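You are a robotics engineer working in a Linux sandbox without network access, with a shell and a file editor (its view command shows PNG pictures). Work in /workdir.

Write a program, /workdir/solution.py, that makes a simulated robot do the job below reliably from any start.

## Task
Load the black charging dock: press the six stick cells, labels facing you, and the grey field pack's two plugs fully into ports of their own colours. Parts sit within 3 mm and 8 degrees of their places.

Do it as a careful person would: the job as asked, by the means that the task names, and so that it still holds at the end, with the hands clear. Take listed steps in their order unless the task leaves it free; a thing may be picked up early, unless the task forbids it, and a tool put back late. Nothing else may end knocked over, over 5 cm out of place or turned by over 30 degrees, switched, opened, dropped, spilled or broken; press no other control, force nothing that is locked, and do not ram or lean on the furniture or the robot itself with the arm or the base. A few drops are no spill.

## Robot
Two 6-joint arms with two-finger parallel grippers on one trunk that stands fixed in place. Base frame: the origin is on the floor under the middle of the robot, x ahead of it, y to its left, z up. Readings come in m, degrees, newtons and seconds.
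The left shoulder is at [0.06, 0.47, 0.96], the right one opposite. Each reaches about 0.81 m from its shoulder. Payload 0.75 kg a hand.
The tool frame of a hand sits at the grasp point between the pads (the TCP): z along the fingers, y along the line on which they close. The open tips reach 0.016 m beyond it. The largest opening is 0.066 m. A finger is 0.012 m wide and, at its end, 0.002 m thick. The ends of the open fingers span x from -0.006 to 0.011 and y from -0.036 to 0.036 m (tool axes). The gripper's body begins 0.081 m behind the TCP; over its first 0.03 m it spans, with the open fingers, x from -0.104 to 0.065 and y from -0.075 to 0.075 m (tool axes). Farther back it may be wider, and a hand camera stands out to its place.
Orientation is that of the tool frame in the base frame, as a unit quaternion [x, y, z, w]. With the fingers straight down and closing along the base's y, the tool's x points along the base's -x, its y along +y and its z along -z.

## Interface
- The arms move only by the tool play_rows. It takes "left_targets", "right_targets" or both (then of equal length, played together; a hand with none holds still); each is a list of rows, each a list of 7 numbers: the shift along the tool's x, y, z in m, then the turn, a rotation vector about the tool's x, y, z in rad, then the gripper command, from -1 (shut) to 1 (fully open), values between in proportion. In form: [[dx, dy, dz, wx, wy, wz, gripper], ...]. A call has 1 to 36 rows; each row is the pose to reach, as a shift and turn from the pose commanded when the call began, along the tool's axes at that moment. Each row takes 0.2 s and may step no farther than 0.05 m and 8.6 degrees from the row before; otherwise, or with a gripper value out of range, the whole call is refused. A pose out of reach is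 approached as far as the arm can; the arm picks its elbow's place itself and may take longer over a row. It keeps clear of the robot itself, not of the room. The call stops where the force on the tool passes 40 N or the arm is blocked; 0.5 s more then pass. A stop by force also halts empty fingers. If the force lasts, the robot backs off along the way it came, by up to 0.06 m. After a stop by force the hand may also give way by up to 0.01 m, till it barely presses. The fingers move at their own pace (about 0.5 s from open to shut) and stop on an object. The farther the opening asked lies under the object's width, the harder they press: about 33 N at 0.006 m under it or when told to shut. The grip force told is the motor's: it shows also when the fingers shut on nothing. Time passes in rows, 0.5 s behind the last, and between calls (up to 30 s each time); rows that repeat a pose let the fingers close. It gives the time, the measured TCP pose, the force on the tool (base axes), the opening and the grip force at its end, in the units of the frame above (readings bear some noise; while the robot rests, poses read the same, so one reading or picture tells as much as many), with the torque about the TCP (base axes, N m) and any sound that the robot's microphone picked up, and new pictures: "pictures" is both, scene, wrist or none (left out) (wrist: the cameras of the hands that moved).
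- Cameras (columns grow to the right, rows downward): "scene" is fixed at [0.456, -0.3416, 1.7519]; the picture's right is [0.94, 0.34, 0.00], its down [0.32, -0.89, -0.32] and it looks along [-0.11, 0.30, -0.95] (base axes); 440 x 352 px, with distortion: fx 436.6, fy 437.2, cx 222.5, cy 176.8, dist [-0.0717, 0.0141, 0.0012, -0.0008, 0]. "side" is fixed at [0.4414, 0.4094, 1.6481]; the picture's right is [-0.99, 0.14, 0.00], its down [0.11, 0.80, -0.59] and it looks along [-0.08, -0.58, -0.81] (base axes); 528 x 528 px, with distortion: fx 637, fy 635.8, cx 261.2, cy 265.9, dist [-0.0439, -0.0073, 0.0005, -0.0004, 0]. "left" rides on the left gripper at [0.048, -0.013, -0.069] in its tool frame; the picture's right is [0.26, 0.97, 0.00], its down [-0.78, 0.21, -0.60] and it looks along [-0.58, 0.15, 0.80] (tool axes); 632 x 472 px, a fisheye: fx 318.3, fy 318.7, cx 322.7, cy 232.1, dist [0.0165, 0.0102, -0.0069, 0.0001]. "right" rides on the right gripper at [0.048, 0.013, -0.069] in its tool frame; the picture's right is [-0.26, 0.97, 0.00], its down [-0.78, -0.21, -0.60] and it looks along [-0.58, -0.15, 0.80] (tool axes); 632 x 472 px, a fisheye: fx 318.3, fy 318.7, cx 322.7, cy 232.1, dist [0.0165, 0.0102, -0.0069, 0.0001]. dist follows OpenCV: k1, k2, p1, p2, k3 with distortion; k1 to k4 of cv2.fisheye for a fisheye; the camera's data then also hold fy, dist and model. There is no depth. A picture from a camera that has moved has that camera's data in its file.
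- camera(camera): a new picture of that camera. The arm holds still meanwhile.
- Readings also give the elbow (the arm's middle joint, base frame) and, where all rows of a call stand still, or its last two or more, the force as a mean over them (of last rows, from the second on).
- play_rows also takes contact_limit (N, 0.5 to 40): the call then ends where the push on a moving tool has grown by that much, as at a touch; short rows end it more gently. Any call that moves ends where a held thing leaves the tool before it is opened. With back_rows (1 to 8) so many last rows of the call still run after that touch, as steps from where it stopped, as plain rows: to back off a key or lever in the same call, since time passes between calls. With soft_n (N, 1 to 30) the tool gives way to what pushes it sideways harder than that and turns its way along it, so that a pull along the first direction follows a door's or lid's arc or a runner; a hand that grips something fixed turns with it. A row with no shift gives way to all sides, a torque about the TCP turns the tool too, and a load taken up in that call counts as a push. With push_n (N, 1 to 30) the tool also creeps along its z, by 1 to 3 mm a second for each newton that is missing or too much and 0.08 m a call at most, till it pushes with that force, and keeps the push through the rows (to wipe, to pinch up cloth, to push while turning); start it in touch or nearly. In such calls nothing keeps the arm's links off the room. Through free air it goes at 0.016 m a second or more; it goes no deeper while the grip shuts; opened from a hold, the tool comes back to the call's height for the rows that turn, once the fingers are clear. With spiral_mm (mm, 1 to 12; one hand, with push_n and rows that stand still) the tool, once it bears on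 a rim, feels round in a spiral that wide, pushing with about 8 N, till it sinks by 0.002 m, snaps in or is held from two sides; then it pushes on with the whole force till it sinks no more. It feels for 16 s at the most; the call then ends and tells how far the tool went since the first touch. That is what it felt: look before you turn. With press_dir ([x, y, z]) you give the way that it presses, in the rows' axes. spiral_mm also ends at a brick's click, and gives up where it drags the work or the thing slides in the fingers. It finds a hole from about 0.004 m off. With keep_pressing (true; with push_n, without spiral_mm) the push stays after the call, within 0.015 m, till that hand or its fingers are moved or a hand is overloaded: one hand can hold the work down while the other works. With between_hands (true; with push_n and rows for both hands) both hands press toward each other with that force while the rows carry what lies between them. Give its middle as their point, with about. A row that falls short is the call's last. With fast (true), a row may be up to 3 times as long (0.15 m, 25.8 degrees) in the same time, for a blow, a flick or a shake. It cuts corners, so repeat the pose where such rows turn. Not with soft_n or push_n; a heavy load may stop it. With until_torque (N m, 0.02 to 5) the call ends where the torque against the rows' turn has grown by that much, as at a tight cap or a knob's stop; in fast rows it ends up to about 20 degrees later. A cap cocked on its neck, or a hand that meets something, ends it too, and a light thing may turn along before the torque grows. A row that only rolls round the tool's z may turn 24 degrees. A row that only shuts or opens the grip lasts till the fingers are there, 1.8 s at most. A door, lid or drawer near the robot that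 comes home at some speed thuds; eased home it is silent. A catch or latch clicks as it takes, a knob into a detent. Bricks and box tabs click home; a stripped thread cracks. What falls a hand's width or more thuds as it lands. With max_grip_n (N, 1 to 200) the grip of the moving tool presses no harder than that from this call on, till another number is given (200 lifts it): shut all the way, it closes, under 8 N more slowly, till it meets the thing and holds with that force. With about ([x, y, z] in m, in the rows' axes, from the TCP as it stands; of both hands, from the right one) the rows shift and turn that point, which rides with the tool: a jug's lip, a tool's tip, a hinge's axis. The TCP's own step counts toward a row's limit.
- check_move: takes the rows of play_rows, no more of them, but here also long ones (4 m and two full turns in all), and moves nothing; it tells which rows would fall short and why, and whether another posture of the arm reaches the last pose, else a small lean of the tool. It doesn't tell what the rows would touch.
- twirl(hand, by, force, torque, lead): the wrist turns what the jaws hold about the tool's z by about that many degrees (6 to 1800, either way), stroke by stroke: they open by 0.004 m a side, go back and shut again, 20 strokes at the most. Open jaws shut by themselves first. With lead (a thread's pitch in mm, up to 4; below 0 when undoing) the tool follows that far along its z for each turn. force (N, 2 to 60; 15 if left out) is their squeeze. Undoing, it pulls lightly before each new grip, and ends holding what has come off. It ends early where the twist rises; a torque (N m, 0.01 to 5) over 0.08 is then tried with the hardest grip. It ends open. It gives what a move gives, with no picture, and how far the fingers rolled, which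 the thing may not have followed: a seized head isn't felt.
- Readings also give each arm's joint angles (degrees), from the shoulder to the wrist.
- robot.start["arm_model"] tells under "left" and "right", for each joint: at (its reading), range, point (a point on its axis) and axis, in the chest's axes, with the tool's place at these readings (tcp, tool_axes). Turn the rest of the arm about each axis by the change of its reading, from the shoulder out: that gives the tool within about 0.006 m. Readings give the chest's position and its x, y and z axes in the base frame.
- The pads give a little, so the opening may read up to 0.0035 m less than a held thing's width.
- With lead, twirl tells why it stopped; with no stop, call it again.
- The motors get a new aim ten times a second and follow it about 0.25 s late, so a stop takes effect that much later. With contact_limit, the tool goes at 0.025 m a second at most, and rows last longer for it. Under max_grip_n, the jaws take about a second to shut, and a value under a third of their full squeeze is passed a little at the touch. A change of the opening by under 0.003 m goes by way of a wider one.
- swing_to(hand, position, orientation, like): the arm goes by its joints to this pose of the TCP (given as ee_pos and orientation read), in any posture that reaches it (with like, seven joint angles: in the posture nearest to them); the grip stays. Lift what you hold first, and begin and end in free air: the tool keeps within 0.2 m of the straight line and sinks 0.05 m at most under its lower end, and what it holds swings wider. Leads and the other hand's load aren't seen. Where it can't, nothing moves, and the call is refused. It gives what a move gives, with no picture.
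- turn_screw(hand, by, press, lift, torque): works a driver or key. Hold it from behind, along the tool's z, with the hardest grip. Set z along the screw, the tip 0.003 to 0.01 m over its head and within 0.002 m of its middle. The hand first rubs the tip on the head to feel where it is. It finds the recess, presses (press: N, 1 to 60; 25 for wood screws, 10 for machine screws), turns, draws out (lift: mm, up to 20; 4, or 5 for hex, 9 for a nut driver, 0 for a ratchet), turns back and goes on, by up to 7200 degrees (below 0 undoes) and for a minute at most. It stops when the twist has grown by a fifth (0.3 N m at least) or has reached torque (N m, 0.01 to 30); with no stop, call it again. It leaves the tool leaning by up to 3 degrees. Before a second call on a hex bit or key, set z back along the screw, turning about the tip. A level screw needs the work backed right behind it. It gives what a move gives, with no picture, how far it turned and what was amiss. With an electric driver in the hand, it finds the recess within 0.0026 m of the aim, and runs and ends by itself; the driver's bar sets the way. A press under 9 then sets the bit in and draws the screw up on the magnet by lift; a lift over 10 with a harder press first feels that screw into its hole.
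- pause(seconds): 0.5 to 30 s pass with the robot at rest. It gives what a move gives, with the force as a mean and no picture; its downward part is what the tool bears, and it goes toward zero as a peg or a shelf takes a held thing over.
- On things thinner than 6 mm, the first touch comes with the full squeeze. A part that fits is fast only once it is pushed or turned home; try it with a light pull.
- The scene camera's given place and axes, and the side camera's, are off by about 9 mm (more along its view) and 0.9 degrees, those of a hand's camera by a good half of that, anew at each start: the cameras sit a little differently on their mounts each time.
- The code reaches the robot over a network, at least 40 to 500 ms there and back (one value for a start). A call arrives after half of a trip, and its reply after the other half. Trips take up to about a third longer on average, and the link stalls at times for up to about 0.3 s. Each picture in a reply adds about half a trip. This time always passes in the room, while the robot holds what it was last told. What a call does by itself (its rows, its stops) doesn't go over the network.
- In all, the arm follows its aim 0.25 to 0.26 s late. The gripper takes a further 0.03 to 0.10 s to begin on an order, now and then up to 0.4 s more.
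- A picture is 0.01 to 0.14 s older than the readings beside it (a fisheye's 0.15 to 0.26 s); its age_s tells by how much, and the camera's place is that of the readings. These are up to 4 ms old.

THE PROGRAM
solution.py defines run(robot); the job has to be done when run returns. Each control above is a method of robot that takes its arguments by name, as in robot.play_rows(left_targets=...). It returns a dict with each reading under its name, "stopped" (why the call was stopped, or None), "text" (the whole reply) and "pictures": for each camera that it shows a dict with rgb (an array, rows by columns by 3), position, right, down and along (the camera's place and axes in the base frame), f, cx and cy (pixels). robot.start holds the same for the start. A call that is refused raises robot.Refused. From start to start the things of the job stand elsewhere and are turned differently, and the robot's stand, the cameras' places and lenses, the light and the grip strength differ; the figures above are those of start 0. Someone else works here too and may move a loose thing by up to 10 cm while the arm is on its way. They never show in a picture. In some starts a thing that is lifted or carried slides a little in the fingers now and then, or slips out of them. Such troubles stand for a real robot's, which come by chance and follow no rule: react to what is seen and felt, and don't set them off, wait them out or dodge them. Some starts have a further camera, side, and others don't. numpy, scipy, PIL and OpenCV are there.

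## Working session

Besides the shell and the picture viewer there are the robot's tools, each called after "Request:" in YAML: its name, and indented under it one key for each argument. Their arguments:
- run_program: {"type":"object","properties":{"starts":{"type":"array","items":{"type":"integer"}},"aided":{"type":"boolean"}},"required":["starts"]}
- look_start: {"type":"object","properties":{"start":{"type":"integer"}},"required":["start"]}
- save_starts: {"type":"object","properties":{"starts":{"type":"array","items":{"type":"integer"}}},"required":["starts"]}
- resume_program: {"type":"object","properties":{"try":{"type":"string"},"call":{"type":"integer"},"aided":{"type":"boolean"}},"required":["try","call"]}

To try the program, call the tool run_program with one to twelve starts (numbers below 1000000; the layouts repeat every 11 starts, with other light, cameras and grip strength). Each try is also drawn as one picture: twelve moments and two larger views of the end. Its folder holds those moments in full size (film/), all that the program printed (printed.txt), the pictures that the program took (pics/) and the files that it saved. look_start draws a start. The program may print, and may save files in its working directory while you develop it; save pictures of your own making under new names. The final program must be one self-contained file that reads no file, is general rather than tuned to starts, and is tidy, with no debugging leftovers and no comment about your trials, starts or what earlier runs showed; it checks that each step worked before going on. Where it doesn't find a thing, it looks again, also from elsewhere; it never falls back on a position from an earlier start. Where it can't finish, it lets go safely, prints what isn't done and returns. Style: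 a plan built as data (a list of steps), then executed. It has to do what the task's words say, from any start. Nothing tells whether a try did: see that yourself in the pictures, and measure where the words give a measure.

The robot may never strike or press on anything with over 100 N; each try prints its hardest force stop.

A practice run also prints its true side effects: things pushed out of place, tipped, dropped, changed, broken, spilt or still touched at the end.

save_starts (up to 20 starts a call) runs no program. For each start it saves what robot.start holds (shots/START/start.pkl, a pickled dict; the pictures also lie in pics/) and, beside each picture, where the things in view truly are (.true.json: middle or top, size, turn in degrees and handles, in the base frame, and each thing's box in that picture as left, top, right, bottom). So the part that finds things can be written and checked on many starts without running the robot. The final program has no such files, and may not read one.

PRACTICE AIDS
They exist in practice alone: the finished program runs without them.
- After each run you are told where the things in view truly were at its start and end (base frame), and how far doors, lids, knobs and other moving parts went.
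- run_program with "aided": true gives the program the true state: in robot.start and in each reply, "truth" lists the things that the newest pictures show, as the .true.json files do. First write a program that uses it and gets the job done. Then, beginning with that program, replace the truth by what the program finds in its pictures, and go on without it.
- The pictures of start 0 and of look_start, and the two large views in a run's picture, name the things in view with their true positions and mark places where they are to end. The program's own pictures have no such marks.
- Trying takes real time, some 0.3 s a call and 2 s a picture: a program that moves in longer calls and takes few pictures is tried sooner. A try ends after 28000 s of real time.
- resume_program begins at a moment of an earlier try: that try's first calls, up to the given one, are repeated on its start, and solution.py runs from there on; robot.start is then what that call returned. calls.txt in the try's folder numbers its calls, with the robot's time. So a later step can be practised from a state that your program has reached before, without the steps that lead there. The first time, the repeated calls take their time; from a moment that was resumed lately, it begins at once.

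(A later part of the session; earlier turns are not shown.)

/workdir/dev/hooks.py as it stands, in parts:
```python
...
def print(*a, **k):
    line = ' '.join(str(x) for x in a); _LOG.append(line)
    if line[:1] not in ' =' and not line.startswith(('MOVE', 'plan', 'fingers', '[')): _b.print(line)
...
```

View /workdir/runs/023_start100/film.png

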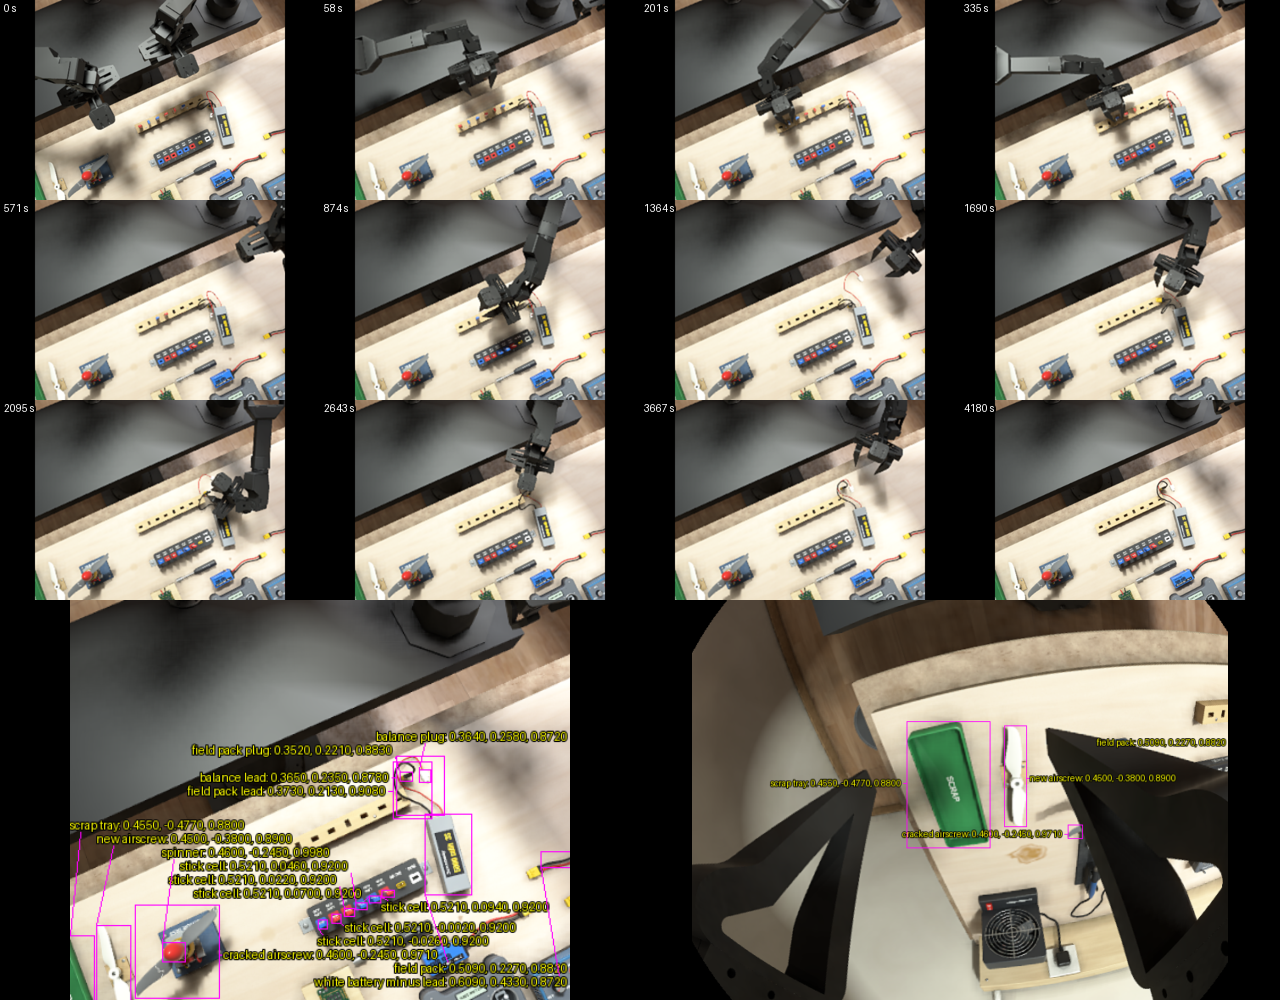

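```bash
cd /workdir && cat runs/023_start100/pics/039_left.json | cut -c1-600; echo; python3 - <<'EOF'
import json,glob,numpy as np
for r in ('100','101','105'):
    C=[l.split() for l in open(f'/workdir/runs/023_start{r}/calls.txt') if l[0].isdigit()]
    t=np.array([float(c[1]) for c in C]); k=[c[3][0] for c in C]; dt=np.diff(t,prepend=0)
    # print groups of play calls between camera calls that follow two close pictures
    s=''; grp=[]; out=[]
    for c,kk,d in zip(C,k,dt):
        if kk=='c':
            if 7<=len(grp)<=22 and sum(1 for g in grp[:6] if g<1.5)>=2: out.append(f"{int(c[0])-len(grp)}:"+' '.join(f'{g:.1f}' for g in grp))
            grp=[]
        else: grp.append(d)
    print('---',r); print('\n'.join(out[:16] if r!='100' else out))
EOF
```

```text
{"position": [0.2802, 0.1671, 1.0717], "right": [-0.0557, 0.9903, -0.1272], "down": [0.4383, 0.1388, 0.888], "along": [0.8971, -0.0063, -0.4419], "f": 318.3, "cx": 322.7, "cy": 232.1, "fy": 318.7, "dist": [0.0165, 0.0102, -0.0069, 0.0001], "model": "fisheye", "age_s": 0.233}

--- 100
1:1.6 1.1 0.8 7.8 2.0 1.7 1.0 0.8 7.9 1.2
37:1.7 1.2 0.8 0.9 1.0 2.1 1.6 2.6
50:1.2 0.8 0.9 0.8 1.8 1.0 1.0 1.0 0.8 0.8 1.0 0.8 0.8 1.7 2.2
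68:1.8 1.2 0.8 0.8 1.1 1.8 1.6 2.6
111:1.7 1.2 0.8 0.8 1.0 1.9 1.6 2.6
124:1.8 0.8 0.9 0.8 1.8 1.0 1.0 0.8 0.9 0.8 1.0 0.8 0.8 1.6 2.0
145:1.8 1.2 0.8 0.8 1.0 2.2 1.4 2.0 1.1 7.9 3.8 8.0 2.4
170:2.0 1.2 0.8 0.8 1.1 2.1 1.6 2.6
184:1.2 0.8 0.8 0.8 1.8 1.0 1.1 1.1 1.0 0.8 0.8 1.0 1.0 0.9 0.8 1.6 2.0
204:1.6 1.2 0.8 0.9 1.0 2.1 1.6 2.0 1.3 7.1
228:1.8 1.3 0.8 0.8 1.0 1.8 0.8 0.9 1.0 1.8 1.6 1.8
309:1.8 1.3 0.8 0.8 1.0 1.8 1.7 2.6
323:1.1 0.8 0.8 0.8 2.1 1.0 1.0 0.9 1.0 0.8 0.9 1.6 2.2
339:1.5 1.3 0.8 0.8 1.0 2.1 1.5 2.0 7.9 1.5 7.9 4.4
368:1.6 1.2 0.8 0.8 1.1 1.6 1.6 2.7
419:1.6 1.3 0.8 0.8 1.0 2.3 1.6 2.7
432:1.1 0.9 0.8 0.8 2.0 1.0 1.0 0.9 0.8 0.9 1.0 0.8 0.9 1.6 2.2
510:2.1 0.8 0.8 1.1 1.6 0.8 0.8 1.0 2.0 1.7 2.2 9.8 1.4 1.7 2.1 2.0 1.8 1.1 5.4
553:1.7 0.8 0.8 1.0 3.2 1.4 2.2
567:1.3 0.9 0.8 0.8 1.6 1.0 1.0 1.1 1.0 1.0 1.0 1.0 2.0 3.3
582:1.3 0.8 0.8 0.8 1.5 1.0 1.0 0.8 0.8 0.8 0.9 0.8 0.8 0.8 2.0 3.3
650:1.5 0.9 0.8 1.0 2.6 0.9 0.8 1.0 2.6 0.8 0.9 1.0 2.6 1.4 2.4 1.6 8.2 3.6
693:2.3 0.8 0.9 1.2 2.8 0.8 0.8 1.0 2.7 0.8 0.8 1.0 6.2 1.5 2.4 1.7 8.2 1.0
736:1.6 0.8 0.9 1.0 1.2 0.8 0.8 1.0 1.2 0.9 0.8 1.0 2.4 1.6 2.1
787:2.4 0.8 0.8 1.0 2.3 0.8 0.8 1.0 2.6 0.8 0.9 1.0 2.4 1.4 3.3 2.1 4.9
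829:1.8 0.8 0.8 1.0 1.9 0.8 0.8 1.0 2.4 0.8 0.8 1.0 2.5 1.4 3.0 2.4 5.5
870:1.6 0.8 0.8 1.0 2.7 0.9 0.8 1.0 2.6 0.8 0.9 1.0 2.4 1.4 2.4 1.8 8.1 1.0
912:1.7 0.9 0.8 1.0 2.8 0.9 0.8 1.0 2.6 0.8 0.8 1.0 2.7 1.4 3.0 1.7 6.3
1195:2.9 0.8 0.8 1.0 2.0 0.8 0.8 1.0 2.4 0.9 0.8 1.0 2.4 1.4 2.4 1.8 3.9
1238:1.9 0.8 0.9 1.0 2.4 0.8 0.8 1.1 2.4 0.8 0.8 1.1 2.4 1.4 2.8 2.1 6.7
1281:1.8 1.0 1.0 1.0 2.4 0.9 0.8 1.0 2.4 0.8 0.8 1.1 2.4 1.4 2.8 2.0 6.7
1323:1.6 0.8 0.8 1.0 2.7 0.8 0.8 1.0 2.6 0.8 0.8 1.1 2.4 1.4 2.4 1.7 5.5
1365:2.0 0.8 0.8 1.0 2.6 0.8 0.8 1.1 2.6 1.0 0.8 1.1 2.6 1.4 2.4 1.7 7.9 1.0
--- 101
1:1.7 1.3 1.0 8.0 1.0 1.6 1.3 1.0 8.0 2.4
40:2.1 1.4 1.0 1.0 1.3 2.4 1.9 2.8
53:1.6 1.0 1.1 1.0 1.8 1.2 1.2 1.1 1.0 1.0 1.0 1.2 1.1 1.0 1.8 2.4
75:2.1 1.4 1.0 1.1 1.1 2.4 1.8 2.8
88:1.6 1.0 1.0 1.0 1.8 1.2 1.2 1.1 0.9 1.2 1.1 1.0 1.8 2.2
106:2.1 1.4 1.0 1.0 1.2 2.5 1.9 2.8
120:2.0 1.0 1.0 1.0 1.8 1.3 1.2 1.2 1.0 1.3 1.1 1.0 1.8 2.4
140:2.2 1.4 1.0 1.0 1.2 3.0 1.0 1.0 1.2 2.4 1.8 2.2 1.3 8.1 3.2 8.1 2.6
170:2.1 1.4 1.0 1.0 1.3 2.5 1.8 2.8
183:1.4 1.0 1.0 1.0 1.9 1.2 1.2 1.0 1.0 1.0 1.0 1.2 1.0 1.1 1.8 2.2
205:2.0 1.0 1.0 1.2 2.0 1.9 1.6 2.0 8.2 3.2 8.1 2.6
229:2.4 1.4 1.0 1.1 1.2 2.2 1.8 2.8
243:1.4 1.0 1.0 1.0 1.9 1.2 1.2 1.0 1.0 1.0 1.1 1.2 1.0 1.0 1.8 2.3
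265:2.0 1.4 1.0 1.0 1.3 2.4 1.7 2.9
279:1.3 1.1 1.0 1.0 2.6 1.2 1.0 1.3 1.0 1.0 1.6 2.2
295:2.1 1.5 1.1 1.0 1.2 2.3 1.8 3.0
--- 105
1:1.7 1.4 1.0 8.1 5.6 1.9 1.3 1.0 5.1
37:3.2 1.5 1.0 1.0 1.3 2.3 1.7 2.2
51:1.6 1.1 1.0 1.1 2.2 1.3 1.2 1.3 1.0 1.0 1.3 1.0 1.1 2.7 2.2
70:2.0 1.5 1.2 1.1 1.2 2.5 1.8 2.1 1.8 9.7 6.0
92:2.2 1.5 1.0 1.1 1.2 2.4 1.6 2.9
105:1.5 1.1 1.0 1.1 2.0 1.3 1.2 1.0 1.2 1.3 1.0 1.0 2.5 2.3
122:2.0 1.5 1.0 1.1 1.2 1.9 1.8 2.9
136:1.5 1.1 1.0 1.1 2.0 1.3 1.0 1.0 1.1 1.0 1.3 1.0 1.1 2.0 2.3
157:2.1 1.5 1.0 1.1 1.2 2.1 1.8 3.1
170:1.9 1.1 1.0 1.1 1.8 1.2 1.3 1.0 1.1 1.8 2.1
187:2.5 1.5 1.1 1.1 1.2 2.4 1.8 2.2
200:1.4 1.1 1.0 1.1 2.1 1.2 1.2 1.3 1.1 1.0 1.0 1.3 1.1 1.0 2.3 2.2
219:2.0 1.4 1.1 1.0 1.2 2.6 1.9 2.8
232:1.4 1.0 1.1 1.1 2.2 1.3 1.2 1.2 1.1 1.1 1.0 1.1 1.2 1.1 1.0 1.8 2.3
309:1.8 1.0 1.1 1.2 2.4 1.9 2.4
383:1.9 1.1 1.0 1.3 2.5 1.7 2.4
```

```bash
cd /workdir; ls src; wc -l src/*.py
```

```text
s0_geometry.py
s1_vision.py
s2_shapes.py
s3_arm.py
s4_bench.py
s5_survey.py
s6_loose.py
s7_planner.py
s8_steps.py
s9_plan.py
   132 src/s0_geometry.py
   311 src/s1_vision.py
   172 src/s2_shapes.py
   255 src/s3_arm.py
   254 src/s4_bench.py
   155 src/s5_survey.py
   232 src/s6_loose.py
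   242 src/s7_planner.py
   370 src/s8_steps.py
    81 src/s9_plan.py
  2204 total
```

```bash
cd /workdir; cat src/s3*.py
```

```text
# ---------------------------------------------------------------- the arms

class Linkage:
    """One arm's joints: waist, shoulder, elbow, forearm roll, wrist bend and wrist roll."""

    LOW = np.radians([-170, -100, 17, -170, 10, -177])
    HIGH = np.radians([170, 67, 170, 170, 122, 177])

    def __init__(self, model, chest):
        points = (np.array(model['point'] + [model['tcp']]) + chest) * 1000
        self.shoulder, elbow, wrist, tcp = points[[1, 3, 5, 7]]
        self.upper, self.fore, self.hand = np.linalg.norm([elbow - self.shoulder, wrist - elbow, tcp - wrist], axis=1)
        ahead = unit((wrist - self.shoulder) * (1, 1, 0))
        rise = elbow - self.shoulder
        self.crook = np.arctan2(rise @ ahead, rise[2]) - np.radians(model['at'][1])

    def pose(self, q):
        waist, shoulder, elbow, roll, bend, turn = q
        pitches = np.array([shoulder + self.crook, shoulder + elbow])
        out, up = np.array([np.sin(pitches), np.cos(pitches)]) @ (self.upper, self.fore)
        pose = level(*self.shoulder, waist) @ twist((0, shoulder + elbow, 0, out, 0, up))
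        return pose @ level(0, 0, 0, roll) @ twist((0, bend, 0, 0, 0, 0)) @ level(0, 0, self.hand, turn)

    def joints(self, pose):
        """The joint angles for a tool pose; out of reach, the elbow comes out straight."""
        x, y, up = carry(pose, (0, 0, -self.hand)) - self.shoulder
        out, waist = np.hypot(x, y), np.arctan2(y, x)
        fold = np.arccos(np.clip((out ** 2 + up ** 2 - self.upper ** 2 - self.fore ** 2)
                                 / (2 * self.upper * self.fore), -1, 1))
        pitch = np.arctan2(out, up) - np.arctan2(self.fore * np.sin(fold), self.upper + self.fore * np.cos(fold))
        r = (level(0, 0, 0, waist) @ twist((0, pitch + fold, 0, 0, 0, 0)))[:3, :3].T @ pose[:3, :3]
        return np.array([waist, pitch - self.crook, fold + self.crook, np.arctan2(r[1, 2], r[0, 2]),
                         np.arccos(np.clip(r[2, 2], -1, 1)), np.arctan2(r[2, 1], -r[2, 0])])

    def slack(self, q):
        """Degrees to the nearest joint limit."""
        return np.degrees(np.minimum(q - self.LOW, self.HIGH - q).min())


class Calibration:
    """A Kalman filter for where the bench, the rack, the tools and their cameras truly are."""

    BENCH, RACK = slice(0, 4), slice(4, 8)
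    OFFSETS = {'left': slice(8, 14), 'right': slice(26, 32)}
    PLAY = {'left': slice(14, 20), 'right': slice(32, 38)}
    MOUNT = {'left': slice(20, 26), 'right': slice(38, 44)}
    PLAY_SIZE = np.radians([0.1, 0.15, 0.15, 0.3, 0.3, 0.3])

    def __init__(self):
        arm = np.r_[np.radians([1.3, 1.3, 1.3, 2.3, 2.3, 2.3]), self.PLAY_SIZE, np.radians([0.6] * 3), [4.5] * 3]
        self.state = np.zeros(44)
        self.covariance = np.diag(np.r_[14, 14, 16, 0.04, 0.8, 0.8, 0.3, 0.006, arm, arm] ** 2)

    def loosen(self, name, travel):
        """Forget the joints' play as an arm travels."""
        keep, part = np.ones(44), self.PLAY[name]
        keep[part] = 0.8 * np.exp(-travel / 0.5)
        self.state *= keep
        self.covariance *= np.outer(keep, keep)
        self.covariance[part, part] += np.diag((1 - keep[part] ** 2) * self.PLAY_SIZE ** 2)

    def expect(self, measure):
        """The mean of a function of the state and the root of its covariance."""
        mean, slopes = slopes_of(measure, self.state, np.linalg.cholesky(self.covariance))
        return mean, np.linalg.cholesky(slopes @ slopes.T)

    def absorb(self, measure, result):
        """Take over a fit whose prior came from expect."""
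        root = np.linalg.cholesky(self.covariance)
        for _ in range(3):
            mean, slopes = slopes_of(measure, self.state, root)
            back = np.linalg.pinv(slopes)
            self.state = self.state + root @ back @ (result.state - mean)
        kept = root @ np.c_[np.eye(44) - back @ slopes, back @ result.spread]
        self.covariance = kept @ kept.T


class Hand:
    """An arm with its gripper and camera; poses are true ones, in the bench frame."""

    # Reading minus command of a joint at rest is SAG, less DRAG times the way it last moved.
    SAG = np.radians([0.0, 1.3, 0.4, 0.25, 0.05, 0.0])
    DRAG = np.radians([0.12, 1.15, 0.2, 0.0, 0.05, 0.15])
    STIFFNESS = np.array([175e3, 135e3, 300e3, 40e3, 120e3, 5e3])       # N mm for a radian
    WIDEST = 66.0

    def __init__(self, robot, name, calibration):
        self.robot, self.name, self.calibration = robot, name, calibration
        self.linkage = Linkage(robot.start['arm_model'][name], np.array(robot.start['chest position']))
        self.built_camera = hand_camera(name)
        self.heard = False
        self.read(robot.start)
        self.aim, self.way, self.looked = self.q.copy(), np.zeros(6), self.q.copy()
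        self.opening, self.part, self.pad, self.in_step = self.WIDEST, None, None, False

    def read(self, reply):
        turn = Rotation.from_quat(reply[self.name + '_orientation']).as_matrix()
        self.q = self.linkage.joints(frame(turn, np.array(reply[self.name + '_ee_pos']) * 1000))
        self.width = reply[self.name + '_width'] * 1000
        self.reply = reply
        self.heard |= 'snap' in reply['text'] or 'click' in reply['text']

    def errors(self, state):
        return state[Calibration.OFFSETS[self.name]] + state[Calibration.PLAY[self.name]]

    def tool(self, q=None, state=None):
        state = self.calibration.state if state is None else state
        q = self.q if q is None else q
        return inverse(level(*state[Calibration.BENCH])) @ self.linkage.pose(q + self.errors(state))

    def mount(self, state=None):
        state = self.calibration.state if state is None else state
        return self.built_camera @ twist(state[Calibration.MOUNT[self.name]])

    def joints(self, pose):
        state = self.calibration.state
        return self.linkage.joints(level(*state[Calibration.BENCH]) @ pose) - self.errors(state)

    def slack(self, pose):
        """How far a pose is inside the arm's range, in degrees; negative if it is outside."""
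        return self.linkage.slack(self.joints(pose))

    def raised(self, q, height):
        """These joint angles with the shoulder drawn back until the tool is that high."""
        q = q.copy()
        while self.tool(q)[2, 3] < height and q[1] > -1:
            q[1] -= 0.01
        return q

    def straightened(self, path):
        """A path of joint angles, bent so that the tool keeps to the line between its ends."""
        path = path.copy()
        for q, goal in zip(path, np.linspace(*(self.tool(q)[:3, 3] for q in path[[0, -1]]), len(path))):
            for _ in range(3):
                here, slopes = slopes_of(lambda y: self.tool(y)[:3, 3], q, np.eye(6)[:, :3])
                q[:3] += np.clip(np.linalg.solve(slopes, goal - here), -0.3, 0.3)
        return path

    def levers(self, point):
        """How a point of the tool moves with each joint, and how far each is strained by a force there."""
        _, slopes = slopes_of(lambda q: carry(self.tool(q), point), self.q, np.eye(6))
        return slopes, (slopes / self.STIFFNESS).T

    def picture(self):
        view = View(self.robot.camera(camera=self.name)['pictures'][self.name])
        view.pose, view.q = self.tool() @ self.mount(), self.q
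        return view

    def cover_fingers(self, view):
        for side in (-1, 1):
            view.cover(carry(inverse(self.mount()), finger_points(self.width, side, 12)))

    def swing(self, q):
        """Go by the joints, in free air; afterwards the commanded pose is known exactly."""
        pose = self.linkage.pose(q)
        self.read(self.robot.swing_to(hand=self.name, position=(pose[:3, 3] / 1000).tolist(),
                                      orientation=Rotation.from_matrix(pose[:3, :3]).as_quat().tolist()))
        self.aim, self.in_step = q.copy(), not self.reply['stopped']

    def play(self, aims, pace=28.0, **options):
        """Command these joint angles in turn, at pace mm a row; False if the robot stopped."""
        path = [self.aim]
        for aim in aims:
            change = np.abs(aim - path[-1])
            travel = np.linalg.norm((self.linkage.pose(aim) - self.linkage.pose(path[-1]))[:3, 3])
            count = int(max(travel / pace, np.degrees(change.sum()) / 8, change[:3].sum() * 800 / 48)) + 1
            path += list(np.linspace(path[-1], aim, count + 1)[1:])
        grip = float(np.clip(2 * self.opening / self.WIDEST - 1, -1, 1))
        for first in range(1, len(path), 36):
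            back = inverse(self.linkage.pose(self.aim))
            steps = [untwist(back @ self.linkage.pose(q)) for q in path[first:first + 36]]
            rows = [[*(step[3:] / 1000).tolist(), *step[:3].tolist(), grip] for step in steps]
            self.read(self.robot.play_rows(**{self.name + '_targets': rows}, **options))
            self.aim = path[first + len(rows) - 1]
            if self.reply['stopped']:
                self.aim, self.in_step = self.q - self.SAG, False
                return False
        return True

    def go(self, goals, pace=28.0, **options):
        """Move through joint angles, taking up each joint's friction before it has to move."""
        aims, q = [], self.q
        for goal in goals:
            way = np.where(np.abs(goal - q) > np.radians(0.15), np.sign(goal - q), self.way)
            lag = self.SAG - way * self.DRAG
            if way[1] != self.way[1]:
                aims += [q - lag] * 2
            aims.append(goal - lag)
            q, self.way = goal, way
        return self.play(aims + aims[-1:], pace, **options)

    def glide(self, poses, pace=10.0, **options):
        """Move the tool along straight lines through these poses."""
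        goals, start = [], self.tool()
        for pose in poses:
            change = untwist(inverse(start) @ pose)
            count = int(np.linalg.norm(change[3:]) / 15) + 1
            goals += [self.joints(start @ twist(change * k / count)) for k in range(1, count + 1)]
            start = pose
        return self.go(goals, pace, **options)

    def steer(self, point, target, rounds=4):
        """Bend the wrist until a point of the tool will pass through target as the shoulder moves.

        The wrist trembles, so its lag is averaged.  Returns the shoulder's turn left to go.
        """
        lags, free = [], [1, 3, 4]
        for _ in range(rounds):
            lags.append(self.q - self.aim)
            change = np.zeros(6)
            for _ in range(2):
                here, slopes = slopes_of(lambda q: carry(self.tool(q), point),
                                         self.aim + np.mean(lags, 0) + change, 0.01 * np.eye(6)[:, free])
                change[free] += 0.01 * np.linalg.solve(slopes.T @ slopes + 0.01 * np.eye(3), slopes.T @ (target - here))
            self.play([self.aim + np.clip(change, -0.03, 0.03) * (0, 0, 0, 1, 1, 0)])
        return change[1]

    def grip(self, opening):
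        self.opening = opening
        self.play([self.aim] * 4)

    def shut(self, width):
        """Close the fingers gently to nearly a width, and squeeze if nothing else has come between them."""
        self.opening = width + 2
        self.play([self.aim] * 4, max_grip_n=6)
        print('    soft width', self.width, self.reply[self.name + '_grip_force'], self.reply['time_s'])  # DEV
        if self.width < width + 7:
            self.opening = 0
            self.play([self.aim] * 4, max_grip_n=200)

    def holds(self):
        """Whether something as thick as a part is between the fingers."""
        return self.part is not None and self.width > 4.5

    def load(self):
        """The pose of the held part."""
        return self.tool() @ self.mount() @ self.part.grasp

    def nose(self):
        """Where the held part's nose is in the tool's frame."""
        return (self.mount() @ self.part.grasp)[:3, 3]

    def squared(self, grasp):
        """A grasp with the part's faces flat on the pads and midway between them."""
        held = self.mount() @ grasp
        pinch = carry(inverse(held), self.pad) * Z
        normal = max(*held[:3, :2].T, *-held[:3, :2].T, key=lambda axis: axis[1])
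        turn = twist(np.r_[np.cross(normal, Y), 0, 0, 0])[:3, :3] @ held[:3, :3]
        return inverse(self.mount()) @ frame(turn, carry(held, pinch) * (1, 0, 1) - turn @ pinch)

    def carrying_to(self, pose):
        """The tool pose that brings the held part to a pose."""
        return pose @ inverse(self.mount() @ self.part.grasp)
```

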